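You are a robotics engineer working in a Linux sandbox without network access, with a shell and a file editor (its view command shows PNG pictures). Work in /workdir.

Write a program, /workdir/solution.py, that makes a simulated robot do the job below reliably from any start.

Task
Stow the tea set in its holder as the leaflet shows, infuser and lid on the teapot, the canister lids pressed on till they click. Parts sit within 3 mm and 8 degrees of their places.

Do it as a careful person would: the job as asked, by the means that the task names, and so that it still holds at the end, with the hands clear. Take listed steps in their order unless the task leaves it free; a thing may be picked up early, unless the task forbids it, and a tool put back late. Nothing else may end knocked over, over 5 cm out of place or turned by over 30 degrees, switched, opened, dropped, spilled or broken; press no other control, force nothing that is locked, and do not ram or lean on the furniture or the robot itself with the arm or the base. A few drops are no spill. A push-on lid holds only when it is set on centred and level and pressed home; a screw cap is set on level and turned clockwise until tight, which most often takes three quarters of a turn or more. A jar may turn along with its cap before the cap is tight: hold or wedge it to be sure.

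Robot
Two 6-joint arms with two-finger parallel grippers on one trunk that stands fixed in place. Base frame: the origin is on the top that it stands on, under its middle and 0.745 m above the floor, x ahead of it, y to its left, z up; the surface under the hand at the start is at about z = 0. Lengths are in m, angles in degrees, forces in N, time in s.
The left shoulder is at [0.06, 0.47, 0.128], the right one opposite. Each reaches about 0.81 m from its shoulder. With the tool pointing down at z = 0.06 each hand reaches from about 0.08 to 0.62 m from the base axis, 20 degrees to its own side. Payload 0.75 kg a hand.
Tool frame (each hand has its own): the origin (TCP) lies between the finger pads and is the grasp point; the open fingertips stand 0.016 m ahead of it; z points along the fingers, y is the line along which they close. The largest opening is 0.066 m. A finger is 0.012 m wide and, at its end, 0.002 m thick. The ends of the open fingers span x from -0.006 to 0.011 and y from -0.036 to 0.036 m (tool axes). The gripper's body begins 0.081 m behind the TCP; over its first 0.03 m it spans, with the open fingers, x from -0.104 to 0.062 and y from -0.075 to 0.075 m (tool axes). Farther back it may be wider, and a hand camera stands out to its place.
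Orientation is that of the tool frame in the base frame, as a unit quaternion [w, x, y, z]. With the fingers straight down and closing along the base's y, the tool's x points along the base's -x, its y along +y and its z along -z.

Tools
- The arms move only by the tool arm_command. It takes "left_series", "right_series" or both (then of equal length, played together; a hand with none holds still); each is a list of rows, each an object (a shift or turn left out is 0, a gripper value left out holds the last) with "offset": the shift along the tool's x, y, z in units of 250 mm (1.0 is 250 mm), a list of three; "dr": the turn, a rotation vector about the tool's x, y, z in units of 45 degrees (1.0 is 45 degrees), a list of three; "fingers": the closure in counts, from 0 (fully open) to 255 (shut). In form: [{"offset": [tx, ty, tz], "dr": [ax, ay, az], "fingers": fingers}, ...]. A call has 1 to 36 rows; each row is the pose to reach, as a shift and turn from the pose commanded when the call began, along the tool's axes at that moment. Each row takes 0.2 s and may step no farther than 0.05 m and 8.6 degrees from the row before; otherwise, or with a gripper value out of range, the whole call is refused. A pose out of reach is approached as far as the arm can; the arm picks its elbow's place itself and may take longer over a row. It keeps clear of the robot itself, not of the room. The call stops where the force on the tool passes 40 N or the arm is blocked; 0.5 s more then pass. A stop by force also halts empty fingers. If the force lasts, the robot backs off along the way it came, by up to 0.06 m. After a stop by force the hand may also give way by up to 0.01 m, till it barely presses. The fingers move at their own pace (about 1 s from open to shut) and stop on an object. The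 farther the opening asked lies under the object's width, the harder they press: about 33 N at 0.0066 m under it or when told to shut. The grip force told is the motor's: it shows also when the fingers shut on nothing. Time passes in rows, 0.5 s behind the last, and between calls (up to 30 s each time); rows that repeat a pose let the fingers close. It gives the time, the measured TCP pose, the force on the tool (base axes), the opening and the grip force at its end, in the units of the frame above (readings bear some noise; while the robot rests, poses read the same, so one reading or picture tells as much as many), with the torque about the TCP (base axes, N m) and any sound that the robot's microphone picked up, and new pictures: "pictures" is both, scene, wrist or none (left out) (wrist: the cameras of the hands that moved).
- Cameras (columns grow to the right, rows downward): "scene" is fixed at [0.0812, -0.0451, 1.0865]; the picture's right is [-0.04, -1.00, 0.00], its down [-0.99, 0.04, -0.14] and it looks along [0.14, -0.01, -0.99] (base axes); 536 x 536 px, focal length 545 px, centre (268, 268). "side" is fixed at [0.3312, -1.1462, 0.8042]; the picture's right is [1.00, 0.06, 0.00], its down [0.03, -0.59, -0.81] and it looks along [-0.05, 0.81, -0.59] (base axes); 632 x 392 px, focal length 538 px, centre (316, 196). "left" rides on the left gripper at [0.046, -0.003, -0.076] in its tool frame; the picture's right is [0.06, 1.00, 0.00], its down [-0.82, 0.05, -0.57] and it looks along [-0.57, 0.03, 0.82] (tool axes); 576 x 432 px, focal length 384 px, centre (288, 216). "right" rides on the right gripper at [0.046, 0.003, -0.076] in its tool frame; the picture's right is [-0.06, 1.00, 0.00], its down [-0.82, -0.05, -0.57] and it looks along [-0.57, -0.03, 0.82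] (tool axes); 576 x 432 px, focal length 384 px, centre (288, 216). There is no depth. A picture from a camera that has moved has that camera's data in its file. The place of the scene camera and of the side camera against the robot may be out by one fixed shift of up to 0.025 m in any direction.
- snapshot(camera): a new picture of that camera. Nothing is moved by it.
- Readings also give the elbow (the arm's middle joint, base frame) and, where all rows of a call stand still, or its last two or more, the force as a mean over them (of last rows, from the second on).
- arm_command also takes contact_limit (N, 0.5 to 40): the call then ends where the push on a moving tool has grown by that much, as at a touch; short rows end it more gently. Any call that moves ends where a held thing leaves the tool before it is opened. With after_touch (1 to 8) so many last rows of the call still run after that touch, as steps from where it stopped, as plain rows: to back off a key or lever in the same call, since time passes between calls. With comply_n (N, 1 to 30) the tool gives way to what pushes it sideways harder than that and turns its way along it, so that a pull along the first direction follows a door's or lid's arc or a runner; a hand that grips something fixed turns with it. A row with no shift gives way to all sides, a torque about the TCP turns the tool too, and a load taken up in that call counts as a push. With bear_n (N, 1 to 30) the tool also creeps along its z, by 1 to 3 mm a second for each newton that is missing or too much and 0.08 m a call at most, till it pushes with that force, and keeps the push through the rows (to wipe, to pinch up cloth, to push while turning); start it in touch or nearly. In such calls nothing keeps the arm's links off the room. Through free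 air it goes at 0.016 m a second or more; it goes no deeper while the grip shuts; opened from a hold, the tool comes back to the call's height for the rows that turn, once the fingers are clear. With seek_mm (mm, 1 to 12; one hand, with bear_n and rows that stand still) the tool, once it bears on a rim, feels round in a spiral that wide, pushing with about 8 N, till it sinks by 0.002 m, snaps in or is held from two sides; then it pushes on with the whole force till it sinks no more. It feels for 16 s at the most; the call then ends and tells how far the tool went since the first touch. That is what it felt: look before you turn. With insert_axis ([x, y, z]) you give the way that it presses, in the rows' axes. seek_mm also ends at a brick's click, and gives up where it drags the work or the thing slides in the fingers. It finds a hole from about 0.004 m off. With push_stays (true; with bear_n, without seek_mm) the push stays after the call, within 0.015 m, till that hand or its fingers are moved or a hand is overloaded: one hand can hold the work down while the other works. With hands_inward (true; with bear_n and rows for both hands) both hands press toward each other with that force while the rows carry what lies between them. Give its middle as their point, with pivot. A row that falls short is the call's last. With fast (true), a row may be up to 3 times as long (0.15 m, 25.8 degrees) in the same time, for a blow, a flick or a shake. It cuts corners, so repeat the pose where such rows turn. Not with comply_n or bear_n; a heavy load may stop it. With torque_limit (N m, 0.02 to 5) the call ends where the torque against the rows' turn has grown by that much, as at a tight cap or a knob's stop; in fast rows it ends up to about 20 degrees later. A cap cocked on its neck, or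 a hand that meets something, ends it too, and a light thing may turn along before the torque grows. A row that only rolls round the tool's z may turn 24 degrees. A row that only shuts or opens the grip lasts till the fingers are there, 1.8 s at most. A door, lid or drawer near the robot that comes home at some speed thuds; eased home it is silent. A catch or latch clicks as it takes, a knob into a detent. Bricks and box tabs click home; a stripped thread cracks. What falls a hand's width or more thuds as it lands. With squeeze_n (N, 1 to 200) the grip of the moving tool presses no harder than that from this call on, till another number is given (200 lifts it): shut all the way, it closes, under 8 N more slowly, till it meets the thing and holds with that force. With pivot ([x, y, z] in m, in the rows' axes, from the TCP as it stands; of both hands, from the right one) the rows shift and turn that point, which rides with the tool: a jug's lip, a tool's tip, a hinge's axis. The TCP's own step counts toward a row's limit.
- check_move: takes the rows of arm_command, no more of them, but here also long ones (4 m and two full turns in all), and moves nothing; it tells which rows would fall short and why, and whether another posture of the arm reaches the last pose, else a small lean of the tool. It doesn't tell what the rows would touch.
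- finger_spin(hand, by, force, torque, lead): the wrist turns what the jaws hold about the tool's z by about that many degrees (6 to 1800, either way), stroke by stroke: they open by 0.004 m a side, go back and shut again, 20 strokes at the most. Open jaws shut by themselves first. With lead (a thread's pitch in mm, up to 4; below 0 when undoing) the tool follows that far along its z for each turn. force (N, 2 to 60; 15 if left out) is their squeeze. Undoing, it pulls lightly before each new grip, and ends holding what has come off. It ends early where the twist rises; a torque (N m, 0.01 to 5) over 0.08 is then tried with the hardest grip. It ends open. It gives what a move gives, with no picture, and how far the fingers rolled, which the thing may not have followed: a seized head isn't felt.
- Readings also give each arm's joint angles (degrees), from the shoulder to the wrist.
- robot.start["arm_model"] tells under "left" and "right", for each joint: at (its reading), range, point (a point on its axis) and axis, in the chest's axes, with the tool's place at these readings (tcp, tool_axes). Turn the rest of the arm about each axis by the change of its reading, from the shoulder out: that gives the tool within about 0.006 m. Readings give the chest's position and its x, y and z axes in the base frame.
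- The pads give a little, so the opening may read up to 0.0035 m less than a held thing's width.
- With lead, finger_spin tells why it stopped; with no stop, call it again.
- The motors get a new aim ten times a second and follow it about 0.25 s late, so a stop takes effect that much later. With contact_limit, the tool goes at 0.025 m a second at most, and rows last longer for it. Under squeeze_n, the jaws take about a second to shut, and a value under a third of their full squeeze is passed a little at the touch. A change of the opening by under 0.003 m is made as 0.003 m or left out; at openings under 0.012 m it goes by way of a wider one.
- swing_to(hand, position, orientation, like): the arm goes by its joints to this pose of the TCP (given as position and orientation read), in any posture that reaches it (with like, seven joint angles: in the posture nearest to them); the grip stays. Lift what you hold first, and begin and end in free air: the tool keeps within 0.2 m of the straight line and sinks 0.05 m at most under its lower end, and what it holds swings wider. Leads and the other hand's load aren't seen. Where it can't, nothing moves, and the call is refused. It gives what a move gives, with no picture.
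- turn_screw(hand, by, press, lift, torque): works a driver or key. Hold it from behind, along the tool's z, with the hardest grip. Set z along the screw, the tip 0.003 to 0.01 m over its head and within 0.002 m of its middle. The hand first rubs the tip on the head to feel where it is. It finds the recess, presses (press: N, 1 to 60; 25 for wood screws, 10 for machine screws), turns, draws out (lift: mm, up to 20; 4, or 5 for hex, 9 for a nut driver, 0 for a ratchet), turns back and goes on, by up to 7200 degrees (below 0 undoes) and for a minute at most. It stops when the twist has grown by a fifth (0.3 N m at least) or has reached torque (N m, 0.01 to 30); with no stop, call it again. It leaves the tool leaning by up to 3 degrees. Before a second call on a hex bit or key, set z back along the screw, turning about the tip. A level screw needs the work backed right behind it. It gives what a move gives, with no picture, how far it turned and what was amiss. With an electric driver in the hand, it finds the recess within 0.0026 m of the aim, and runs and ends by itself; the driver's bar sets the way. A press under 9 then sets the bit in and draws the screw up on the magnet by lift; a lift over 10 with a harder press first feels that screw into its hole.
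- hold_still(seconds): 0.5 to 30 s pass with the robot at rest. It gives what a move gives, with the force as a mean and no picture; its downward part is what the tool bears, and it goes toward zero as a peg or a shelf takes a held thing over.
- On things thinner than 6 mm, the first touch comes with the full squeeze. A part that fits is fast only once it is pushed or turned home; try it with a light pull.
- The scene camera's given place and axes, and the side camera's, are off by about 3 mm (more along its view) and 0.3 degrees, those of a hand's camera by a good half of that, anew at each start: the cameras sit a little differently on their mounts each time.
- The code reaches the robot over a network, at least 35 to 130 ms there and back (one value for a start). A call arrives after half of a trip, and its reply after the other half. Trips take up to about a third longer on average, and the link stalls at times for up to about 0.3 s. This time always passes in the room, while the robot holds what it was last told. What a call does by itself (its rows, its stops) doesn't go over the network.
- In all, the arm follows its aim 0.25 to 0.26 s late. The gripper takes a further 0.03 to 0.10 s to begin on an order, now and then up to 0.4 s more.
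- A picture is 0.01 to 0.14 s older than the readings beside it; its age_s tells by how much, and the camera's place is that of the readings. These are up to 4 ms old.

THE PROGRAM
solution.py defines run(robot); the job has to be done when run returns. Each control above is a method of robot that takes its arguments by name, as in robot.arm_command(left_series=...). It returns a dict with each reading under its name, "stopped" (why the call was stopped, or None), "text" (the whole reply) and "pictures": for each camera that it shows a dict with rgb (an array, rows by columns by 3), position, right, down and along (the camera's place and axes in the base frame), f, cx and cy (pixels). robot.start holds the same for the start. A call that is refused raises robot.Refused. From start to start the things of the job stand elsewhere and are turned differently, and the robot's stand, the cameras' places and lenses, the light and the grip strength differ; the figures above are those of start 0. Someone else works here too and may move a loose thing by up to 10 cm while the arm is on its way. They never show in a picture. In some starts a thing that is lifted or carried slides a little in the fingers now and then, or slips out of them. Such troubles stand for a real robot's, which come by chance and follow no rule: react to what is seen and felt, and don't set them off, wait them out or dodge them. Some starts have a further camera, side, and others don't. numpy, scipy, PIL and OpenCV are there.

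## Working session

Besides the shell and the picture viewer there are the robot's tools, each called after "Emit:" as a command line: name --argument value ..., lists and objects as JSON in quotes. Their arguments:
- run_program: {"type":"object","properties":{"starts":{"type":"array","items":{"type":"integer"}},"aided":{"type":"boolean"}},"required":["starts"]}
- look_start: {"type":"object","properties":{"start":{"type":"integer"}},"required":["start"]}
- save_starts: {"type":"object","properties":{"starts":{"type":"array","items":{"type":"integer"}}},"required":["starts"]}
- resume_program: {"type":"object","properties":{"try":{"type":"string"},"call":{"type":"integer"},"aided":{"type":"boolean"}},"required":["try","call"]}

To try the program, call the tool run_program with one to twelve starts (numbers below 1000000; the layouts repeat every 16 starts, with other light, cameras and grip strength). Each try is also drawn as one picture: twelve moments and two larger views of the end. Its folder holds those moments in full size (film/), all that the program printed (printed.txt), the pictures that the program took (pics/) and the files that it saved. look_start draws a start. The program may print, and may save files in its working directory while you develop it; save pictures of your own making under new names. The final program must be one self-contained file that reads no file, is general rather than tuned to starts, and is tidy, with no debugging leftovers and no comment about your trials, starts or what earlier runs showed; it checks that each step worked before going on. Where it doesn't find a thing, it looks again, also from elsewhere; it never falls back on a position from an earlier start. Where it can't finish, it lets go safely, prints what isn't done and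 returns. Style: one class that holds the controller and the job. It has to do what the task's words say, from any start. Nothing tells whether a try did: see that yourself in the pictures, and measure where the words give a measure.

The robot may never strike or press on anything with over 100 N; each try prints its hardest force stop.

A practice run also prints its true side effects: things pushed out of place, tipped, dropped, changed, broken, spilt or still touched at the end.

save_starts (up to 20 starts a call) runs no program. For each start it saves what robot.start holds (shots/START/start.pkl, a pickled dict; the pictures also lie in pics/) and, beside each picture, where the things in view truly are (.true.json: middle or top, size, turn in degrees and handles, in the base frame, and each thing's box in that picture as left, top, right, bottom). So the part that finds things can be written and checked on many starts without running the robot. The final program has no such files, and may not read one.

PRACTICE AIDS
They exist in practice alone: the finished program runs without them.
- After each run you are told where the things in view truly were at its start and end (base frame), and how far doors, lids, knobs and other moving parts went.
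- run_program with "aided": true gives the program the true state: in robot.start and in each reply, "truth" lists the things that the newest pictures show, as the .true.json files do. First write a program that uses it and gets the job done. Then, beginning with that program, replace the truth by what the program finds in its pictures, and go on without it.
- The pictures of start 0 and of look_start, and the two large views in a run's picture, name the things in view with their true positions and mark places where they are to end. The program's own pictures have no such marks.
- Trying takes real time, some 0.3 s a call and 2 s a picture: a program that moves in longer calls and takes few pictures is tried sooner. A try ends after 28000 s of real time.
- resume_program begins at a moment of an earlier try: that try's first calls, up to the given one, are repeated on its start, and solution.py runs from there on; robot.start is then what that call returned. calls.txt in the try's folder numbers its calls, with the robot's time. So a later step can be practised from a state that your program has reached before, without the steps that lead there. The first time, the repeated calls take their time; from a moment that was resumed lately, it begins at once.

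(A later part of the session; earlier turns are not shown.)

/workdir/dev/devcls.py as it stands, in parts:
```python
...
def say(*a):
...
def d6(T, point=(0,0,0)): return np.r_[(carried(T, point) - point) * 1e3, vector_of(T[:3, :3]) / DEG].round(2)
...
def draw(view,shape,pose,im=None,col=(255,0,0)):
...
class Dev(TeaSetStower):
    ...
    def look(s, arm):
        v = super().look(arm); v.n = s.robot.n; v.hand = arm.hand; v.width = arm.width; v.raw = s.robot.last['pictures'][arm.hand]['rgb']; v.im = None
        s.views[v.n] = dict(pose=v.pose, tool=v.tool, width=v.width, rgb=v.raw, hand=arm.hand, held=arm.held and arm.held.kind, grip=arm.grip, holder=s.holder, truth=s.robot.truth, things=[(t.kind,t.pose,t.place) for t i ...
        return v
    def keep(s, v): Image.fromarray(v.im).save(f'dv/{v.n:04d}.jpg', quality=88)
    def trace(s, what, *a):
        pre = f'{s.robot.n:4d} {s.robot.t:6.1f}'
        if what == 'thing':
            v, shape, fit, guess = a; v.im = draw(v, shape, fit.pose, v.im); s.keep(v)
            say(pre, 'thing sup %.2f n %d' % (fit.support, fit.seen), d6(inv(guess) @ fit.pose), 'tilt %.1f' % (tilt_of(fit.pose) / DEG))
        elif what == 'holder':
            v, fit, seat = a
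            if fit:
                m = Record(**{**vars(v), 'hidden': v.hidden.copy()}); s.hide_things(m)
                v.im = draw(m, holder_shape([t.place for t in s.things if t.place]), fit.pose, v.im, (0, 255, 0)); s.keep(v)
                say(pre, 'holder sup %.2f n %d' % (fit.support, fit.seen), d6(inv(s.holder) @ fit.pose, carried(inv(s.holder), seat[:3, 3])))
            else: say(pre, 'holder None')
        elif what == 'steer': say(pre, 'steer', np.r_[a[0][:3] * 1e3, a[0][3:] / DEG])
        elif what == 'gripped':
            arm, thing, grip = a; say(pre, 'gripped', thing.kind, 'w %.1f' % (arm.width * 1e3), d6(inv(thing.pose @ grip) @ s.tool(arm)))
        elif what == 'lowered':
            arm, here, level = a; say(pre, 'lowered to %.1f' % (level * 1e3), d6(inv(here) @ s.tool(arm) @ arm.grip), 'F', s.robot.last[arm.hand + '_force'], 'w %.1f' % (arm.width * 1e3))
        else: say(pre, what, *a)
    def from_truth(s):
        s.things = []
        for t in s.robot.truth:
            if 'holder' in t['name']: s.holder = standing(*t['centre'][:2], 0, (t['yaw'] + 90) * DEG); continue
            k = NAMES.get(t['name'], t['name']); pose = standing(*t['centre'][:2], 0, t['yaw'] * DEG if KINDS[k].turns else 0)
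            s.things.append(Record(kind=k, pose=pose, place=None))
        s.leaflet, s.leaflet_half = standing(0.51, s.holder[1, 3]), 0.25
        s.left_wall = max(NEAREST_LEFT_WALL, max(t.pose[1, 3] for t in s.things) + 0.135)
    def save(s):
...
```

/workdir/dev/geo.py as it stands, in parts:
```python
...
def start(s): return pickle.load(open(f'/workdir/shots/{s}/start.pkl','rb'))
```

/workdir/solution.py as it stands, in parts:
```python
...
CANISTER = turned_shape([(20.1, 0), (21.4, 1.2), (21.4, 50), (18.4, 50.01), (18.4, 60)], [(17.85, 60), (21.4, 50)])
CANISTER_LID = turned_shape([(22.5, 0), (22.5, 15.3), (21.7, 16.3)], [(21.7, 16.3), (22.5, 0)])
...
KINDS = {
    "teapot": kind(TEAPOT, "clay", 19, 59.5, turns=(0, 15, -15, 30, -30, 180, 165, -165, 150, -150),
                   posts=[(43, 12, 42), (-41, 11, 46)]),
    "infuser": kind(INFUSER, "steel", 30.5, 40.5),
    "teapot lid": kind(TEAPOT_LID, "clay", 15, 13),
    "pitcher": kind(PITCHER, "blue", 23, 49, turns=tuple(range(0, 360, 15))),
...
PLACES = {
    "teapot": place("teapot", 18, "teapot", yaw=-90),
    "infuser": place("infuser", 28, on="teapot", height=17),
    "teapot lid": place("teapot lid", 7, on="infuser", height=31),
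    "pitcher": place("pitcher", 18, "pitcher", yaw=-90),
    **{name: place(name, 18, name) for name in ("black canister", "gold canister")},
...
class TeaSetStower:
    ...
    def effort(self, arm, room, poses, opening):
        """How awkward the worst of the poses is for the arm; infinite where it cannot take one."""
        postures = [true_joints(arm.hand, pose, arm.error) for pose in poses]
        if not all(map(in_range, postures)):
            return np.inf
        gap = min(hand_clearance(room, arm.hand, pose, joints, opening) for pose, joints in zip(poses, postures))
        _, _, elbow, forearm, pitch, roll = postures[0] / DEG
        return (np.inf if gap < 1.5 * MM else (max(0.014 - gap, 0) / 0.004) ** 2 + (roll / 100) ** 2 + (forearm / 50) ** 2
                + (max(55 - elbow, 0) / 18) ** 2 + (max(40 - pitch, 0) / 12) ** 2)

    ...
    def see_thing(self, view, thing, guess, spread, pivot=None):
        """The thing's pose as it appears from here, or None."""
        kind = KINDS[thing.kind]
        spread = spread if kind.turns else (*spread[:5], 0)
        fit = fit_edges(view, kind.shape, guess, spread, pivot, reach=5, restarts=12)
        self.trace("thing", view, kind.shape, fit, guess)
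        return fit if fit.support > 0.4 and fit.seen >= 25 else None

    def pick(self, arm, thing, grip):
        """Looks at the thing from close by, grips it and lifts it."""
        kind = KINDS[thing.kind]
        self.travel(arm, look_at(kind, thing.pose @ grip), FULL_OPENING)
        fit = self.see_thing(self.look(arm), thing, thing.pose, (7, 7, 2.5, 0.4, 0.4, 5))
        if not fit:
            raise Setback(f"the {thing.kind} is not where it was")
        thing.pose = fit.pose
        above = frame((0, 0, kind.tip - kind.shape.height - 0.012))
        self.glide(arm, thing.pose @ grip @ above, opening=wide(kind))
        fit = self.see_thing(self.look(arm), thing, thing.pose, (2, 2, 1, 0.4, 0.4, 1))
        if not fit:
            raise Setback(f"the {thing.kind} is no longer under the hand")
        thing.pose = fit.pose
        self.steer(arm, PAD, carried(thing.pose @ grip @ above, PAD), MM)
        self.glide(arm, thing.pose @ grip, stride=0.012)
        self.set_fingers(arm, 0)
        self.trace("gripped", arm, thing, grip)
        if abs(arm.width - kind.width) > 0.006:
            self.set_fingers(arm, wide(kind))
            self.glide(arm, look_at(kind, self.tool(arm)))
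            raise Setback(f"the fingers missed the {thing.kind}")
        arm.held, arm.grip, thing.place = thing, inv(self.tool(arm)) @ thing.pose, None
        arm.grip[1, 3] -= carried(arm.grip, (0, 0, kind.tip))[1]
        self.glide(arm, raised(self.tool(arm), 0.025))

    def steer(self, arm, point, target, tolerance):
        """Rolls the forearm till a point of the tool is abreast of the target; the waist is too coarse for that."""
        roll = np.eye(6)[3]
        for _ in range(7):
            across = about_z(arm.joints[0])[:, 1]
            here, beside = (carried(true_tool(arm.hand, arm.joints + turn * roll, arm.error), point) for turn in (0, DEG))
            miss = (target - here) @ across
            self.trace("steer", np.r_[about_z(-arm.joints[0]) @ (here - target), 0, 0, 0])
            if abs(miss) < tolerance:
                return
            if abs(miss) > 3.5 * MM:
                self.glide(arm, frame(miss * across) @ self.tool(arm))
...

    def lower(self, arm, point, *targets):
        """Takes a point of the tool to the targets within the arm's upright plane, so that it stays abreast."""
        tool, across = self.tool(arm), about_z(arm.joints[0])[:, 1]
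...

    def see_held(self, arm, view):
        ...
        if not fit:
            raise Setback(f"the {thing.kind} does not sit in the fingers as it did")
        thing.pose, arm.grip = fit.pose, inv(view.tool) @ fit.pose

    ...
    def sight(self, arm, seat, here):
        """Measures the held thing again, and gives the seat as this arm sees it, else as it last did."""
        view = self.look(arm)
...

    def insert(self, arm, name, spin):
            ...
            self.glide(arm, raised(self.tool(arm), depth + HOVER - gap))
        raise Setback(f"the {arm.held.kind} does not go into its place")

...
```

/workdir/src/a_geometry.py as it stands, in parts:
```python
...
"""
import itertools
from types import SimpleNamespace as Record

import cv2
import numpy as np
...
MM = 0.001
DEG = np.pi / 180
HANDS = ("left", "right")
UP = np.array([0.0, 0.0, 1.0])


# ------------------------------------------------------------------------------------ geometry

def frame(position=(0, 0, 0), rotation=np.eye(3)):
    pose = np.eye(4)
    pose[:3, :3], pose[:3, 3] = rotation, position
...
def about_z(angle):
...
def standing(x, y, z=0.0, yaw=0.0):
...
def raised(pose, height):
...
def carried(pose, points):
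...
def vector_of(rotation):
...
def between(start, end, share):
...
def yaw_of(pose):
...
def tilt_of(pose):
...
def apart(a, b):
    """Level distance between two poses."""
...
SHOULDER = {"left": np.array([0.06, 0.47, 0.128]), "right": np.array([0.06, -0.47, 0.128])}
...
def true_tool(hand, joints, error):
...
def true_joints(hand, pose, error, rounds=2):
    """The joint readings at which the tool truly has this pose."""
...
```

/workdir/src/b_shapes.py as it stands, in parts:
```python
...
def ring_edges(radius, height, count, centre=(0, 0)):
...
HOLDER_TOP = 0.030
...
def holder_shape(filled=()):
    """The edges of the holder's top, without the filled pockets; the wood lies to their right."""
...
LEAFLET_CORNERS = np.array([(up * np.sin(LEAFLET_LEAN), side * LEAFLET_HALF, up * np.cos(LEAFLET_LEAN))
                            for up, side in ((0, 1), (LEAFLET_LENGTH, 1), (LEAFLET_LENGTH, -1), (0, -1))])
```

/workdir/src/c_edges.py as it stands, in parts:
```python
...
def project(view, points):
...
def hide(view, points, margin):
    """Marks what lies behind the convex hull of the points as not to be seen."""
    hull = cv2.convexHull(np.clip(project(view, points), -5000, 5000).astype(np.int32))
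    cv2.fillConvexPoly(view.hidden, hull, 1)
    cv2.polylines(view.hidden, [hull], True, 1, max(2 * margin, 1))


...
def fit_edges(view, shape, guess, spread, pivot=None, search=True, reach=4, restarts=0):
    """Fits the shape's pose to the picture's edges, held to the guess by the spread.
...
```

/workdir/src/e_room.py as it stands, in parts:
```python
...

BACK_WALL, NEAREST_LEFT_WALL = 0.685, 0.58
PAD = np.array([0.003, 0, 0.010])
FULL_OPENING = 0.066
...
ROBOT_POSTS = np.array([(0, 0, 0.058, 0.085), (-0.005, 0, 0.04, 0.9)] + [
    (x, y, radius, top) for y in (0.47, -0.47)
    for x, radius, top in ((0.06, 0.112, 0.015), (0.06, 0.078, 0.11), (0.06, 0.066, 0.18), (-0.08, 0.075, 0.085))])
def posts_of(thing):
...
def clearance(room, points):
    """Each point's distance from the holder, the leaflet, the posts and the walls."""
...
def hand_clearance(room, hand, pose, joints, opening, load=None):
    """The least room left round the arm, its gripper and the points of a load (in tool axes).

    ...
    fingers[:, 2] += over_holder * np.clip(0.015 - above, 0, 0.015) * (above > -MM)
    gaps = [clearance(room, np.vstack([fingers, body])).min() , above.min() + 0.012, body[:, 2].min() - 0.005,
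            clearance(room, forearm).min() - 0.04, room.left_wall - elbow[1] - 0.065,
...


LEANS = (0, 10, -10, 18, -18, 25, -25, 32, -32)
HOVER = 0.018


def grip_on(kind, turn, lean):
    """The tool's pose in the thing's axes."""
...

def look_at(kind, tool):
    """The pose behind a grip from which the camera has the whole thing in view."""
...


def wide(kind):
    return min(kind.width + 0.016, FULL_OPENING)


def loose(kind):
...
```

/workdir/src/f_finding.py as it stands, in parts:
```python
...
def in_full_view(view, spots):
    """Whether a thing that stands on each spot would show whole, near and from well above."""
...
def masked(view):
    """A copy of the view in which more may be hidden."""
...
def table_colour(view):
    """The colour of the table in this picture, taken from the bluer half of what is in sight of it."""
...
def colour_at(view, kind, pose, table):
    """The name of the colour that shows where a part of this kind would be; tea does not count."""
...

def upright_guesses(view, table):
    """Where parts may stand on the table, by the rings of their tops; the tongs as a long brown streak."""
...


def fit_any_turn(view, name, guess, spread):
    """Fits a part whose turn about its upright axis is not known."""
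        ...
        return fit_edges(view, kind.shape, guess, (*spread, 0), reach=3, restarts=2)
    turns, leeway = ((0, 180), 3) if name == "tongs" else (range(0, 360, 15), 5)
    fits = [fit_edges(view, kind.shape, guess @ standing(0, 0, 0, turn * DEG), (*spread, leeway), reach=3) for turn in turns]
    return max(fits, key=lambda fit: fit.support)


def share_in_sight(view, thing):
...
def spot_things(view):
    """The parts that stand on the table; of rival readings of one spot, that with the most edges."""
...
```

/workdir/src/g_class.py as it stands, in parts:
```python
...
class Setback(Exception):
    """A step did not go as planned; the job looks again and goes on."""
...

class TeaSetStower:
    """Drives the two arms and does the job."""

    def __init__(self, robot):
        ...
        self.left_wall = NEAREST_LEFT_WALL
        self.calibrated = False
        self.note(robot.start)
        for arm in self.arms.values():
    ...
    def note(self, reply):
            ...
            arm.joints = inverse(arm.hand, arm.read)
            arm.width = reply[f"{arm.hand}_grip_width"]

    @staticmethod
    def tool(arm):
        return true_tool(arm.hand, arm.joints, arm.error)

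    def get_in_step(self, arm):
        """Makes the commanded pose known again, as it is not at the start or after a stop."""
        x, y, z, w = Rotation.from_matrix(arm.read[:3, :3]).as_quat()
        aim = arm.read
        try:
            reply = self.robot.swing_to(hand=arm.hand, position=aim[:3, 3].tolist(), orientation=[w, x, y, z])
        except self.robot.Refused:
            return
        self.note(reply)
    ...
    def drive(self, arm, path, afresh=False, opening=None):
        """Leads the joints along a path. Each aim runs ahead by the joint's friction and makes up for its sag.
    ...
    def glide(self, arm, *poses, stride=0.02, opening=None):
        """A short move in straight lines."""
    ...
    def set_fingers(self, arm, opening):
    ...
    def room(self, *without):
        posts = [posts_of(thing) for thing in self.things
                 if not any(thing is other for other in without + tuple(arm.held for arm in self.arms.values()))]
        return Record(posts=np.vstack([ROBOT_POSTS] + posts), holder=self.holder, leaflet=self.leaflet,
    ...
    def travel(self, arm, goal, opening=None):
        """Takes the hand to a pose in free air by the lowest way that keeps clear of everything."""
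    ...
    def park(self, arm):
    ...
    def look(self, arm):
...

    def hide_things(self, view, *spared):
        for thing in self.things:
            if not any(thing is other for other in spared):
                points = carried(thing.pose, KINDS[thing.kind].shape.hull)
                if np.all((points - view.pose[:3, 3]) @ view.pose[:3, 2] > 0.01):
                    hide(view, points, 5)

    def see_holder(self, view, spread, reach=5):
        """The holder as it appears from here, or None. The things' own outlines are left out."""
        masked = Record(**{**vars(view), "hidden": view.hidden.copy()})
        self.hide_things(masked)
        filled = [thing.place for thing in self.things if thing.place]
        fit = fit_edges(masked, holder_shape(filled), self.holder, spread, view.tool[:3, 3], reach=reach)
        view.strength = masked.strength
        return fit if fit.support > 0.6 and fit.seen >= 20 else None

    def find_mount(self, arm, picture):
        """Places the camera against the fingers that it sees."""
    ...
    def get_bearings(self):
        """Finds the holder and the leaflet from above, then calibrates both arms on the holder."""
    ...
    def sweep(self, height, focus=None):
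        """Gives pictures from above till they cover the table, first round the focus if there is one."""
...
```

View /workdir/v/a.png

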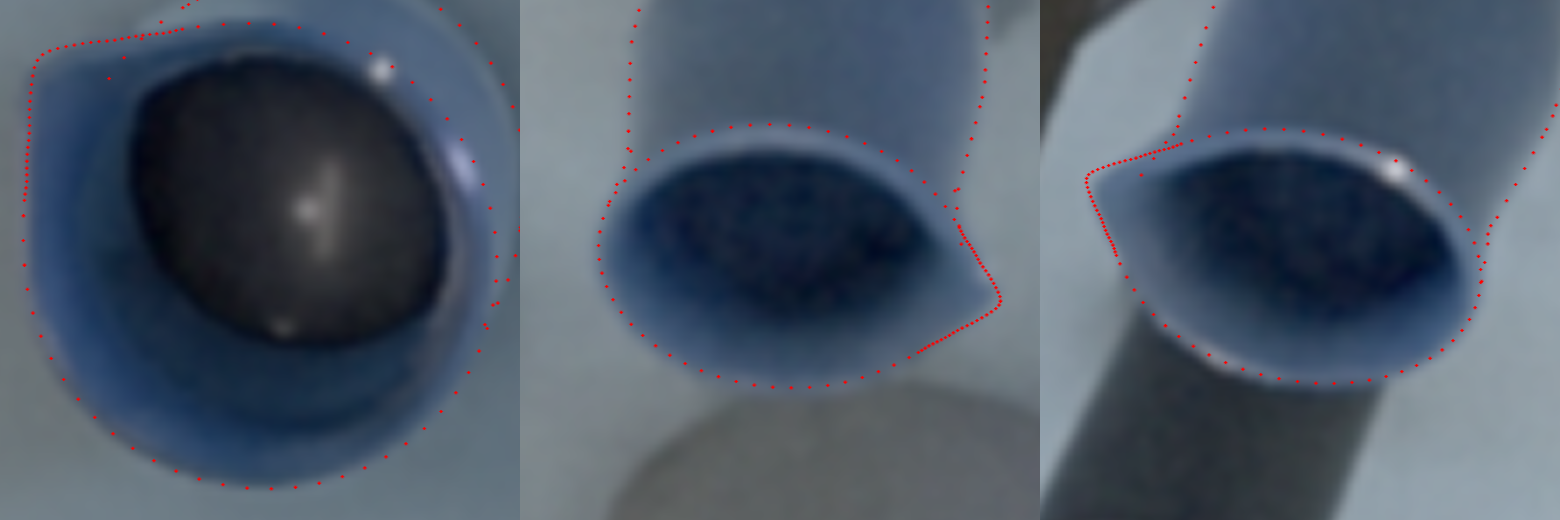

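```bash
cd /workdir; python - <<'E'
p='/workdir/src/f_finding.py'; s=open(p).read()
s=s.replace('''    turns, leeway = ((0, 180), 3) if name == "tongs" else (range(0, 360, 15), 5)
    fits = [fit_edges(view, kind.shape, guess @ standing(0, 0, 0, turn * DEG), (*spread, leeway), reach=3) for turn in turns]
    return max(fits, key=lambda fit: fit.support)
''','''    fits = [fit_edges(view, kind.shape, guess @ standing(0, 0, 0, turn * DEG), (*spread, 3.5), reach=3)
            for turn in range(0, 360, 180 if name == "tongs" else 10)]
    best = max(fits, key=lambda fit: fit.support)
    return fit_edges(view, kind.shape, best.pose, (1, 1, 0.5, 0.1, 0.1, 6), search=False, reach=3, restarts=4)
''')
open(p,'w').write(s)

p='/workdir/src/e_room.py'; s=open(p).read()
s=s.replace("LEANS = (0, 10, -10, 18, -18, 25, -25, 32, -32)\n","LEANS = (0, 10, -10, 18, -18, 25, -25, 32, -32)\nSTEEP_LEANS = (40, -40, 48, -48, 56, -56)\n")
i=s.index('def look_at'); j=s.index('def wide')
s=s[:i]+'''def backed_off(kind, grip, gap):
    """The grip drawn back along the fingers till their tips are so far clear of the thing."""
    body = carried(inv(grip), kind.shape.body * (min(1, 0.03 / kind.shape.body[:, 0].max()), 1, 1))
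    return grip @ frame((0, 0, body[:, 2].min() - FINGERTIP[2] - gap))


def look_at(kind, grip):
    """The pose behind a grip from which the camera has the whole thing in view."""
    length = np.ptp(kind.shape.hull[:, 0])
    return backed_off(kind, grip, 0.026 + 0.4 * length) @ frame((max(0.4 * length - 0.015, 0), 0, 0))


'''+s[j:]
s=s.replace("PAD = np.array([0.003, 0, 0.010])","PAD, FINGERTIP = np.array([0.003, 0, 0.010]), np.array([0.003, 0, 0.016])")
s=s.replace("np.vstack([fingers, body])).min() ,","np.vstack([fingers, body])).min(),")
open(p,'w').write(s)

p='/workdir/src/g_class.py'; s=open(p).read()
s=s.replace('''            arm.width = reply[f"{arm.hand}_grip_width"]
''','''            arm.width = reply[f"{arm.hand}_grip_width"]
        self.clicked |= any(sound in str(reply.get("heard")) for sound in ("snap", "click"))
''')
s=s.replace("        self.calibrated = False\n","        self.calibrated = self.clicked = False\n        self.last_seen = {}\n")
s=s.replace('''        masked = Record(**{**vars(view), "hidden": view.hidden.copy()})
        self.hide_things(masked)
        filled = [thing.place for thing in self.things if thing.place]
        fit = fit_edges(masked, holder_shape(filled), self.holder, spread, view.tool[:3, 3], reach=reach)
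        view.strength = masked.strength
''','''        view = masked(view)
        self.hide_things(view, self.things)
        filled = [thing.place for thing in self.things if thing.place]
        fit = fit_edges(view, holder_shape(filled), self.holder, spread, view.tool[:3, 3], reach=reach)
''')
s=s.replace('''    def hide_things(self, view, *spared):
        for thing in self.things:
            if not any(thing is other for other in spared):
                points = carried(thing.pose, KINDS[thing.kind].shape.hull)
                if np.all((points - view.pose[:3, 3]) @ view.pose[:3, 2] > 0.01):
                    hide(view, points, 5)
''','''    @staticmethod
    def hide_things(view, things):
        for thing in things:
            hide(view, carried(thing.pose, KINDS[thing.kind].shape.hull), 5)

    def hide_room(self, view):
        """Hides the leaflet with its pictures of the parts, and the robot's mast and feet."""
        across = np.linspace(LEAFLET_CORNERS[:2], LEAFLET_CORNERS[:1:-1], 15)
        hide(view, carried(self.leaflet, np.linspace(across[:, 0], across[:, 1], 15).reshape(-1, 3)), 4)
        for x, y, radius, top in ROBOT_POSTS:
            hide(view, np.vstack([ring_edges(radius - 0.008, z, 12, (x, y))[0] for z in np.linspace(0, min(top, 0.2), 5)]), 0)
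''')
s=s.replace('''        posts = [posts_of(thing) for thing in self.things
                 if not any(thing is other for other in without + tuple(arm.held for arm in self.arms.values()))]''','''        without += tuple(arm.held for arm in self.arms.values())
        posts = [posts_of(thing) for thing in self.things if thing not in without]''')
s+='''
    def loose_things(self, kind=None):
        return [thing for thing in self.things if not thing.place and kind in (None, thing.kind)]

    def forget(self, thing):
        self.last_seen[thing.kind] = thing.pose[:3, 3]
        self.things.remove(thing)

    def take_stock(self, view):
        """Brings the list of loose things up to date with what the picture shows of the table."""
        view = masked(view)
        self.hide_room(view)
        self.hide_things(view, [thing for thing in self.things if thing.place])
        hide(view, carried(self.holder, HOLDER_CORNERS), 2)
        spotted = [thing for thing in spot_things(view) if clearance(self.room(*self.things), thing.pose[None, :3, 3])[0] > 0]
        for thing in self.loose_things():
            twin = next((new for new in spotted if apart(new.pose, thing.pose) < 0.022), None)
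            if twin:
                spotted.remove(twin)
                if twin.evidence > thing.evidence or twin.kind == thing.kind and apart(twin.pose, thing.pose) > 0.008:
                    thing.kind, thing.pose, thing.evidence = twin.kind, twin.pose, twin.evidence
            elif in_full_view(view, thing.pose[None, :3, 3])[0] and share_in_sight(view, thing) == 1:
                if fit_edges(view, KINDS[thing.kind].shape, thing.pose, (3, 3, 2, 1, 1, 3), restarts=3).support < 0.35:
                    self.forget(thing)
        self.things += spotted
        self.trace("stock", view, spotted)

    def missing(self):
        return Counter(spot.kind for spot in PLACES.values()) - Counter(thing.kind for thing in self.things)

    def survey(self):
        for view in self.sweep(0.23):
            self.take_stock(view)
            if not self.missing():
                break
        leftmost = max([thing.pose[1, 3] for thing in self.things], default=0)
        self.left_wall = max(self.left_wall, leftmost + WALL_BEYOND_THINGS)
'''
open(p,'w').write(s)

p='/workdir/src/c_edges.py'; s=open(p).read()
s=s.replace('''    hull = cv2.convexHull(np.clip(project(view, points), -5000, 5000).astype(np.int32))
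    cv2.fillConvexPoly(view.hidden, hull, 1)
    cv2.polylines(view.hidden, [hull], True, 1, max(2 * margin, 1))''','''    points = points[(points - view.pose[:3, 3]) @ view.pose[:3, 2] > 0.005]
    if len(points):
        hull = cv2.convexHull(np.clip(project(view, points), -20000, 20000).astype(np.int32))
        cv2.fillConvexPoly(view.hidden, hull, 1)
        cv2.polylines(view.hidden, [hull], True, 1, max(2 * margin, 1))''')
open(p,'w').write(s)
p='/workdir/src/b_shapes.py'; s=open(p).read()
s=s.replace("ROW_Y = ","HOLDER_CORNERS = np.array([(x, y, z) for x in np.linspace(-0.118, 0.118, 9) for y in np.linspace(-0.165, 0.165, 9)\n                           for z in (0, HOLDER_TOP)])\nROW_Y = ")
open(p,'w').write(s)
p='/workdir/src/a_geometry.py'; s=open(p).read()
s=s.replace("import itertools\nfrom types import SimpleNamespace as Record\n","import itertools\nfrom collections import Counter\nfrom types import SimpleNamespace\n")
s=s.replace('''UP = np.array([0.0, 0.0, 1.0])
''','''UP = np.array([0.0, 0.0, 1.0])


class Record(SimpleNamespace):
    """Named values; a record equals only itself."""
    __eq__, __ne__, __hash__ = object.__eq__, object.__ne__, object.__hash__
''')
open(p,'w').write(s)
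p='/workdir/src/e_room.py'; s=open(p).read()
s=s.replace("BACK_WALL, NEAREST_LEFT_WALL = 0.685, 0.58","BACK_WALL, NEAREST_LEFT_WALL, WALL_BEYOND_THINGS = 0.685, 0.58, 0.135")
open(p,'w').write(s)
E
cat > src/h_handling.py <<'E'

    # --------------------------------------------------------------------------------- planning

    def effort(self, arm, room, poses, opening):
        """How awkward the worst of the poses is for the arm; infinite where it cannot take one."""
        postures = [true_joints(arm.hand, pose, arm.error) for pose in poses]
        if not all(map(in_range, postures)):
            return np.inf
        gap = min(hand_clearance(room, arm.hand, pose, joints, opening) for pose, joints in zip(poses, postures))
        _, _, elbow, forearm, pitch, roll = postures[0] / DEG
        return (np.inf if gap < 1.5 * MM else (max(0.014 - gap, 0) / 0.004) ** 2 + (roll / 100) ** 2 + (forearm / 50) ** 2
                + (max(55 - elbow, 0) / 18) ** 2 + (max(40 - pitch, 0) / 12) ** 2)

    def beneath(self, pose):
        """The placed things that a thing with this pose rests on."""
        return [thing for thing in self.things if thing.place and apart(thing.pose, pose) < 0.012]

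    def plan(self, thing, start, goal, depth):
        """The easiest grip with which one hand takes the thing from the start to the goal."""
        kind = KINDS[thing.kind]
        rooms = [self.room(thing, *self.beneath(pose)) for pose in (start, goal)]
        best = Record(effort=np.inf)
        for lean, arm in itertools.product(LEANS + STEEP_LEANS * bool(tilt_of(start) > 20 * DEG), self.arms.values()):
            effort = (lean / 14) ** 2
            if effort >= best.effort:
                continue
            grips = [grip_on(kind, turn * DEG, lean * DEG) for turn in kind.turns or range(0, 360, 15)]
            taking = np.array([self.effort(arm, rooms[0], [start @ grip, start @ look_at(kind, grip)], wide(kind))
                               for grip in grips])
            if effort + taking.min() >= best.effort:
                continue
            leaving = np.array([self.effort(arm, rooms[1], [goal @ grip, raised(goal @ grip, depth + HOVER),
                                                            goal @ look_at(kind, grip)], loose(kind)) for grip in grips])
            first, last = (np.argmin(taking + leaving),) * 2 if kind.turns else (taking.argmin(), leaving.argmin())
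            effort += taking[first] + leaving[last]
            if effort < best.effort:
                best = Record(effort=effort, arm=arm, grip=grips[first], goal=goal @ grips[last] @ inv(grips[first]), aside=False)
        return best

    def free_spots(self, thing, near):
        """Upright poses on the table with room all round for the thing, the best first."""
        kind, room = KINDS[thing.kind], self.room(thing)
        spots = np.array([(x, y, 0) for x in np.arange(0.1, 0.5, 0.015) for y in np.arange(-0.42, 0.43, 0.015)])
        gaps = clearance(room, spots + 0.005 * UP) - norm(kind.shape.hull[:, :2], axis=1).max()
        cost = norm(spots - near * (1, 1, 0), axis=1) / 0.1 + (np.maximum(0.04 - gaps, 0) / 0.015) ** 2
        cost[gaps < 0.008] = np.inf
        while np.isfinite(cost.min()):
            spot = spots[cost.argmin()]
            cost[norm(spots - spot, axis=1) < 0.05] = np.inf
            yield from (standing(*spot, turn * DEG) for turn in (range(0, 360, 60) if kind.turns else (0,)))

    def route(self, thing, name):
        """The plan that takes the thing to its place, or first to a spot from which that is easier."""
        seat, depth = self.seat_of(name), PLACES[name].depth
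        best = self.plan(thing, thing.pose, seat, depth) if tilt_of(thing.pose) < 20 * DEG else Record(effort=np.inf)
        detour = 4
        for spot in itertools.islice(self.free_spots(thing, np.array([0.17, 0, 0])), 30):
            if best.effort < 2 * detour:
                break
            onward = self.plan(thing, spot, seat, depth)
            if onward.effort + detour < best.effort:
                plan = self.plan(thing, thing.pose, spot, 0)
                plan.effort, plan.aside = plan.effort + onward.effort + detour, True
                best = min(best, plan, key=lambda plan: plan.effort)
        if not np.isfinite(best.effort):
            raise Setback(f"no hand can take the {thing.kind} to its place")
        return best

    def seat_of(self, name):
        spot = PLACES[name]
        return (self.thing_at(spot.on).pose if spot.on else self.holder) @ spot.pose

    def thing_at(self, name):
        return next((thing for thing in self.things if thing.place == name), None)

    # --------------------------------------------------------------------------------- handling

    def see_thing(self, view, thing, guess, spread, pivot=None):
        """The thing's pose as it appears from here, or None."""
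        kind = KINDS[thing.kind]
        spread = spread if kind.turns else (*spread[:5], 0)
        fit = fit_edges(view, kind.shape, guess, spread, pivot, reach=5, restarts=12)
        self.trace("thing", view, kind.shape, fit, guess)
        return fit.pose if fit.support > 0.42 and fit.seen >= 25 else None

    def see_again(self, arm, thing, leeway):
        """Looks at a loose thing and takes over its pose; where it has gone, it is forgotten."""
        view, kind = self.look(arm), KINDS[thing.kind]
        on_table = tilt_of(thing.pose) < 3 * DEG and thing.pose[2, 3] < 0.006
        tilt = 0.4 if on_table else leeway
        pose = self.see_thing(view, thing, thing.pose, (leeway, leeway, leeway / (3 if on_table else 1), tilt, tilt, leeway))
        if pose is not None and thing.kind == "pitcher" and leeway > 3:
            pose = fit_any_turn(view, thing.kind, pose, (1, 1, 0.5, 0.2, 0.2)).pose
        if pose is None or on_table and kind.shape in (CANISTER, CANISTER_LID) and is_gold(view, kind, pose) != (kind.colour == "gold"):
            self.forget(thing)
            self.take_stock(view)
            raise Setback(f"the {thing.kind} is not where it was")
        change, thing.pose = inv(thing.pose) @ pose, pose
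        if norm(vector_of(change[:3, :3])) > 15 * DEG:
            raise Setback(f"the {thing.kind} is turned otherwise than it seemed")
        return view

    def pick(self, arm, thing, grip):
        """Looks at the thing from close by, grips it and lifts it."""
        kind = KINDS[thing.kind]
        self.travel(arm, thing.pose @ look_at(kind, grip), FULL_OPENING)
        self.see_again(arm, thing, 6)
        above = backed_off(kind, grip, 0.012)
        self.glide(arm, thing.pose @ above, opening=wide(kind))
        self.see_again(arm, thing, 2)
        self.steer(arm, PAD, carried(thing.pose @ above, PAD), MM)
        for stage in (between(above, grip, min(0.019 / norm((grip - above)[:3, 3]), 0.8)), grip):
            self.glide(arm, thing.pose @ stage, stride=0.012)
            if (inv(thing.pose @ stage) @ self.tool(arm))[2, 3] < -0.006:
                self.glide(arm, thing.pose @ look_at(kind, grip))
                raise Setback(f"the fingers met something on their way to the {thing.kind}")
        self.set_fingers(arm, 0)
        self.trace("gripped", arm, thing, grip)
        if abs(arm.width - kind.width) > 0.006:
            self.set_fingers(arm, wide(kind))
            self.glide(arm, thing.pose @ look_at(kind, grip))
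            raise Setback(f"the fingers missed the {thing.kind}")
        arm.held, arm.grip = thing, inv(self.tool(arm)) @ thing.pose
        arm.grip[1, 3] -= carried(arm.grip, (0, 0, kind.tip))[1]
        self.glide(arm, raised(self.tool(arm), 0.025 if thing.pose[2, 3] < 0.006 else 0.045))

    def steer(self, arm, point, target, tolerance):
        """Rolls the forearm till a point of the tool is abreast of the target; the waist is too coarse for that."""
        roll = np.eye(6)[3]
        for round_ in range(6):
            across = about_z(arm.joints[0])[:, 1]
            here, beside = (carried(true_tool(arm.hand, arm.joints + turn * roll, arm.error), point) for turn in (0, DEG))
            miss, effect = (target - here) @ across, (beside - here) @ across
            self.trace("steer", np.r_[about_z(-arm.joints[0]) @ (here - target), 0, 0, 0])
            if abs(miss) < tolerance * (1 + round_ / 5):
                return
            if abs(miss) > 3.5 * MM or abs(effect) < MM:
                self.glide(arm, frame(miss * across) @ self.tool(arm))
            else:
                self.drive(arm, [arm.joints + 0.7 * DEG * roll * miss / effect])

    def lower(self, arm, point, *targets):
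        """Takes a point of the tool to the targets within the arm's upright plane, so that it stays abreast."""
        tool, across = self.tool(arm), about_z(arm.joints[0])[:, 1]
        shifts = [target - carried(tool, point) for target in targets]
        self.glide(arm, *[frame(shift - across * (shift @ across)) @ tool for shift in shifts], stride=0.006)

    def see_held(self, arm, view):
        """Measures how the thing sits in the fingers, where it may have slid."""
        thing, guess, pad = arm.held, view.tool @ arm.grip, carried(view.tool, PAD)
        poses = (self.see_thing(view, thing, guess, spread, pad) for spread in ((2, 2, 2, 3, 3, 2), (5, 5, 6, 9, 9, 6)))
        pose = next((pose for pose in poses if pose is not None), None)
        if pose is None:
            raise Setback(f"the {thing.kind} does not sit in the fingers as it did")
        thing.pose, arm.grip = pose, inv(view.tool) @ pose

    def sight(self, arm, seat, here):
        """Measures the held thing again, and gives the seat as this arm sees it, else as it last did."""
        view = self.look(arm)
        self.see_held(arm, view)
        fit = self.see_holder(view, (2, 2, 1.2, 0.25, 0.25, 0.35))
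        self.trace("holder", view, fit, seat)
        return fit.pose @ inv(self.holder) @ seat if fit else here

    def insert(self, arm, seat, depth):
        """Lines the held thing up over its seat and lowers it in. Gives the seat as this arm sees it."""
        self.travel(arm, raised(seat, depth + HOVER) @ inv(arm.grip))
        here = seat
        for _ in range(4):
            here = self.sight(arm, seat, here)
            self.glide(arm, raised(here, depth + 0.007) @ inv(arm.grip), stride=0.008)
            here = self.sight(arm, seat, here)
            foot = arm.grip[:3, 3]
            self.steer(arm, foot, here[:3, 3], 0.35 * MM)
            for levels in ((depth + 0.002, depth - 0.005), (-0.002,)):
                self.lower(arm, foot, *[here[:3, 3] + level * UP for level in levels])
                gap = (inv(here) @ self.tool(arm) @ arm.grip)[2, 3]
                self.trace("lowered", arm, here, levels[-1])
            if gap < 0.003:
                return here
            self.glide(arm, raised(self.tool(arm), depth + HOVER - gap))
        raise Setback(f"the {arm.held.kind} does not go into its place")

    def press(self, arm, point, target, depths):
        """Bears down by steps till the click is heard, then takes the load off."""
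        for depth in depths:
            if not self.clicked:
                self.lower(arm, point, target - depth * MM * UP)
                self.trace("pressed", arm, depth)
        self.drive(arm, [arm.joints], afresh=True)

    def release(self, arm):
        thing, kind, grip = arm.held, KINDS[arm.held.kind], inv(arm.grip)
        thing.pose, arm.held = self.tool(arm) @ arm.grip, None
        self.set_fingers(arm, loose(kind))
        self.glide(arm, thing.pose @ backed_off(kind, grip, 0.008), stride=0.012)
        self.glide(arm, thing.pose @ look_at(kind, grip), opening=FULL_OPENING)

    def set_down(self, arm, spot):
        """Stands the held thing on the table."""
        thing = arm.held
        self.travel(arm, raised(spot, HOVER) @ inv(arm.grip))
        self.see_held(arm, self.look(arm))
        self.glide(arm, raised(spot, 0.007) @ inv(arm.grip), stride=0.008)
        self.lower(arm, arm.grip[:3, 3], spot[:3, 3] - 0.002 * UP)
        self.release(arm)
        thing.pose = standing(*thing.pose[:2, 3], 0, yaw_of(thing.pose))
        self.see_again(arm, thing, 3)

    def check_seated(self, arm, thing, name):
        """Looks at a thing that was just let go. It counts as placed only where it sits right."""
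        view, seat = self.look(arm), self.seat_of(name)
        fit = self.see_holder(view, (2, 2, 1.2, 0.25, 0.25, 0.35))
        self.trace("holder", view, fit, seat)
        pose = self.see_thing(view, thing, thing.pose, (2, 2, 2.5, 2.5, 2.5, 3))
        if pose is None:
            self.forget(thing)
            raise Setback(f"the {thing.kind} did not stay in its place")
        thing.pose = self.holder @ inv(fit.pose) @ pose if fit else pose
        miss = inv(seat) @ thing.pose
        self.trace("seated", name, miss)
        if (norm(miss[:2, 3]) > 0.0027 or abs(miss[2, 3]) > 0.003 or tilt_of(miss) > 6 * DEG
                or KINDS[thing.kind].turns and abs(yaw_of(miss)) > 6 * DEG):
            raise Setback(f"the {thing.kind} does not sit right")
        thing.pose = standing(*thing.pose[:2, 3], seat[2, 3], yaw_of(thing.pose))

    def put(self, arm, name, seat):
        """Puts the held thing in its place; a canister's lid is pressed on."""
        thing, self.clicked = arm.held, False
        snaps = KINDS[thing.kind].shape is CANISTER_LID
        here = self.insert(arm, seat, PLACES[name].depth)
        if snaps:
            self.press(arm, arm.grip[:3, 3], here[:3, 3], (4, 6, 8))
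        grip = inv(arm.grip)
        self.release(arm)
        self.check_seated(arm, thing, name)
        if snaps and not self.clicked:
            top = carried(here, CANISTER_LID.height * UP)
            self.glide(arm, frame(top + 0.01 * UP - (here @ grip)[:3, :3] @ FINGERTIP, (here @ grip)[:3, :3]), opening=0)
            self.set_fingers(arm, 0)
            self.steer(arm, FINGERTIP, top, MM)
            self.press(arm, FINGERTIP, top, (3, 6, 9, 12, 15))
            self.glide(arm, here @ look_at(KINDS[thing.kind], grip), opening=FULL_OPENING)
            if not self.clicked:
                raise Setback(f"the {thing.kind} did not click")
        thing.place = name
E
cat > src/i_job.py <<'E'

    # -------------------------------------------------------------------------------------- job

    def find(self, kind):
        """A loose thing of this kind; if none is known, the cameras search the table."""
        for height in (0.2, 0.25, 0.16):
            views = self.sweep(height, self.last_seen.get(kind))
            while not self.loose_things(kind) and (view := next(views, None)):
                self.take_stock(view)
        if not self.loose_things(kind):
            raise Lost(f"the {kind} is nowhere to be seen")
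        return max(self.loose_things(kind), key=lambda thing: thing.pose[1, 3])

    def recover(self):
        """After a setback: gets the arms in step, stands down what is still held and lifts the hands."""
        for arm in self.arms.values():
            if not arm.in_step:
                self.get_in_step(arm)
            if arm.held:
                self.set_fingers(arm, 0)
                arm.held.pose = self.tool(arm) @ arm.grip
                if arm.width < 0.4 * KINDS[arm.held.kind].width:
                    self.forget(arm.held)
                    arm.held = None
            if not arm.parked:
                self.glide(arm, raised(self.tool(arm), np.clip(0.13 - self.tool(arm)[2, 3], 0.005, 0.06)))
            if arm.held:
                self.set_down(arm, self.spot_for_held(arm))

    def spot_for_held(self, arm):
        kind, room, grip = KINDS[arm.held.kind], self.room(), inv(arm.grip)
        for spot in self.free_spots(arm.held, SHOULDER[arm.hand] * (0, 0.5, 0) + (0.25, 0, 0)):
            turned = [spot @ standing(0, 0, 0, turn * DEG) for turn in range(0, 360, 20)]
            efforts = [self.effort(arm, room, [pose @ grip, pose @ look_at(kind, grip)], loose(kind)) for pose in turned]
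            if min(efforts) < 6:
                return turned[np.argmin(efforts)]
        raise Setback(f"there is no room to set the {arm.held.kind} down")

    def stow(self, name):
        """Takes one part to its place, trying again after setbacks."""
        troubled = False
        for _ in range(10):
            try:
                if troubled:
                    self.recover()
                troubled = False
                thing = self.find(PLACES[name].kind)
                plan = self.route(thing, name)
                self.trace("plan", name, thing, plan)
                self.pick(plan.arm, thing, plan.grip)
                if plan.aside:
                    self.set_down(plan.arm, plan.goal)
                else:
                    return self.put(plan.arm, name, plan.goal)
            except Lost as lost:
                return print(lost)
            except Setback as setback:
                self.trace("setback", setback)
                troubled = True

    def run(self):
        for arm in self.arms.values():
            self.find_mount(arm, self.robot.start["pictures"][arm.hand])
        self.get_bearings()
        self.survey()
        for name, spot in PLACES.items():
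            if not spot.on or self.thing_at(spot.on):
                self.stow(name)
        for arm in self.arms.values():
            self.park(arm)
        undone = [name for name in PLACES if not self.thing_at(name)]
        print("Not done: " + ", ".join(undone) if undone else "The tea set is stowed.")

    def trace(self, *what):
        pass
E
cat > src/z_run.py <<'E'


def run(robot):
    TeaSetStower(robot).run()
E
python - <<'E'
p='/workdir/src/g_class.py'; s=open(p).read()
s=s.replace('''class TeaSetStower:''','''class Lost(Setback):
    """A thing was not found anywhere."""


class TeaSetStower:''')
open(p,'w').write(s)
p='/workdir/src/f_finding.py'; s=open(p).read()
s=s.replace('''def upright_guesses''','''def is_gold(view, kind, pose):
    return colour_at(view, kind, pose, table_colour(view)) in ("gold", "clay")


def upright_guesses''')
open(p,'w').write(s)
p='/workdir/dev/devcls.py'; s=open(p).read()
s=s.replace("s.hide_things(m)","s.hide_things(m, s.things)")
s=s.replace("        else: say(pre, what, *a)","""        elif what == 'stock':
            v, new = a; im = None
            for t in s.loose_things(): im = draw(v, KINDS[t.kind].shape, t.pose, im)
            if im is not None: v.im = im; s.keep(v)
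            s.views[v.n]['sweep'] = True
            say(pre, 'stock', v.hand, [(t.kind, *(t.pose[:2, 3] * 1e3).round().astype(int).tolist(), round(t.evidence)) for t in new], 'missing', sum(s.missing().values()))
        elif what == 'plan':
            name, t, p = a; say(pre, '===== PLAN', name, t.pose[:3, 3] * 1e3, p.arm.hand, 'effort %.1f lean %.0f' % (p.effort, np.arccos(-p.grip[2, 2]) / DEG), 'ASIDE %s' % p.goal[:2, 3] if p.aside else '', 'cpu %.0f' % time.process_time())
        elif what == 'seated': say(pre, 'SEATED', a[0], d6(a[1]), 'tilt %.1f' % (tilt_of(a[1]) / DEG))
        elif what == 'pressed': say(pre, 'pressed', a[1], 'F', s.robot.last[a[0].hand + '_force'])
        elif what == 'setback': say(pre, 'SETBACK', a[0])
        else: say(pre, what, *a)""")
s=s.replace("holder=s.holder, truth","holder=s.holder, leaflet=s.leaflet, truth")
s=s.replace("    def from_truth(s):","""    def get_bearings(s):
        super().get_bearings()
        say('holder', s.holder[:2, 3] * 1e3, yaw_of(s.holder) / DEG, 'leaflet', s.leaflet[:2, 3], s.leaflet_half)
        for arm in s.arms.values(): say(arm.hand, len(arm.sights), arm.error[:6] / DEG, arm.error[12:15] * 1e3, 'fr', arm.friction / DEG)
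    def from_truth(s):""")
open(p,'w').write(s)
E
cat > dev/x_all.py <<'E'

def run(robot):
    s = Dev(robot)
    try: s.run()
    except Exception: say(traceback.format_exc()); print(traceback.format_exc())
    finally: s.save()
E
python dev/build.py devcls x_all; python -c "import ast;ast.parse(open('solution.py').read())"; cd dev; python -c "
from core import *
a=Record(x=np.zeros(3));b=Record(x=np.zeros(3));print(a in [b,a],a==b, CANISTER in (CANISTER_LID,))"
```

```text
True False False
```

Emit:
run_program --starts '[13]' --aided true

```text
start 13: the program ran to its end; ended at 767 s after 442 calls; force stops 0; side effects: none; picture: runs/019_start13/film.png
truly, at the start (base frame, m): tea set holder middle [0.357, 0.012, 0.015], turned -95.0 degrees; tasting cup middle [0.324, 0.378, 0.018], turned 160.0 degrees; aroma cup middle [0.084, 0.083, 0.025], turned 45.0 degrees; tasting cup middle [0.064, 0.306, 0.018], turned -174.0 degrees; aroma cup middle [0.099, -0.154, 0.025], turned -17.0 degrees; tasting cup middle [0.332, -0.229, 0.018], turned -71.0 degrees; aroma cup middle [0.469, -0.211, 0.025], turned -177.0 degrees; tasting cup middle [0.16, -0.071, 0.018], turned 16.0 degrees; aroma cup middle [0.186, -0.362, 0.025], turned 108.0 degrees; clay teapot middle [0.433, 0.27, 0.023], turned -108.0 degrees; tea infuser middle [0.339, 0.287, 0.019], turned -93.0 degrees; teapot lid middle [0.223, 0.394, 0.013], turned 24.0 degrees; tea pitcher middle [0.162, 0.032, 0.03], turned -163.0 degrees; black tea canister middle [0.128, -0.275, 0.03], turned -103.0 degrees; gold tea canister middle [0.532, -0.273, 0.03], turned 169.0 degrees; pair of tea tongs middle [0.154, 0.201, 0.008], turned 113.0 degrees
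truly, at the end (base frame, m): tea set holder middle [0.357, 0.012, 0.015], turned -95.0 degrees; tasting cup middle [0.317, 0.126, 0.034], turned 141.0 degrees; aroma cup middle [0.376, 0.121, 0.037], turned 101.0 degrees; tasting cup middle [0.313, 0.053, 0.034], turned -119.0 degrees; aroma cup middle [0.37, 0.05, 0.037], turned -67.0 degrees; tasting cup middle [0.299, -0.093, 0.034], turned -76.0 degrees; aroma cup middle [0.365, -0.025, 0.037], turned 148.0 degrees; tasting cup middle [0.305, -0.022, 0.034], turned 57.0 degrees; aroma cup middle [0.36, -0.099, 0.037], turned 74.0 degrees; clay teapot middle [0.436, 0.049, 0.035], turned -94.0 degrees; tea infuser middle [0.438, 0.053, 0.048], turned -113.0 degrees; teapot lid middle [0.437, 0.053, 0.073], turned 81.0 degrees; tea pitcher middle [0.428, -0.045, 0.042], turned -95.0 degrees; black tea canister middle [0.443, 0.135, 0.042], turned -91.0 degrees; gold tea canister middle [0.423, -0.123, 0.042], turned -166.0 degrees; pair of tea tongs middle [0.261, 0.019, 0.032], turned -94.0 degrees
The tea set is stowed.
```

```bash
cd /workdir; ls; ls runs | tail -5; wc -l src/*.py; cat dev/build.py; ls runs/019_start13
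```

```text
dev
mont.py
pics
runs
shots
solution.py
src
start0
tt.py
v
017_start12
017_start9
018_start12
018_start9
019_start13
  207 src/a_geometry.py
  125 src/b_shapes.py
  149 src/c_edges.py
   75 src/d_kinds.py
   99 src/e_room.py
  145 src/f_finding.py
  355 src/g_class.py
  246 src/h_handling.py
   75 src/i_job.py
    4 src/z_run.py
 1480 total
import sys,glob
parts=[open(f).read() for f in sorted(glob.glob('/workdir/src/[a-y]_*.py'))]
extra=[open(f'/workdir/dev/{n}.py').read() for n in sys.argv[1:]]
open('/workdir/solution.py','w').write(''.join(parts)+('\n'.join(extra) if extra else open('/workdir/src/z_run.py').read()))
calls.txt
dbg.txt
dv
film
film.png
log.pkl
pics
printed.txt
solution.py
views.pkl
```

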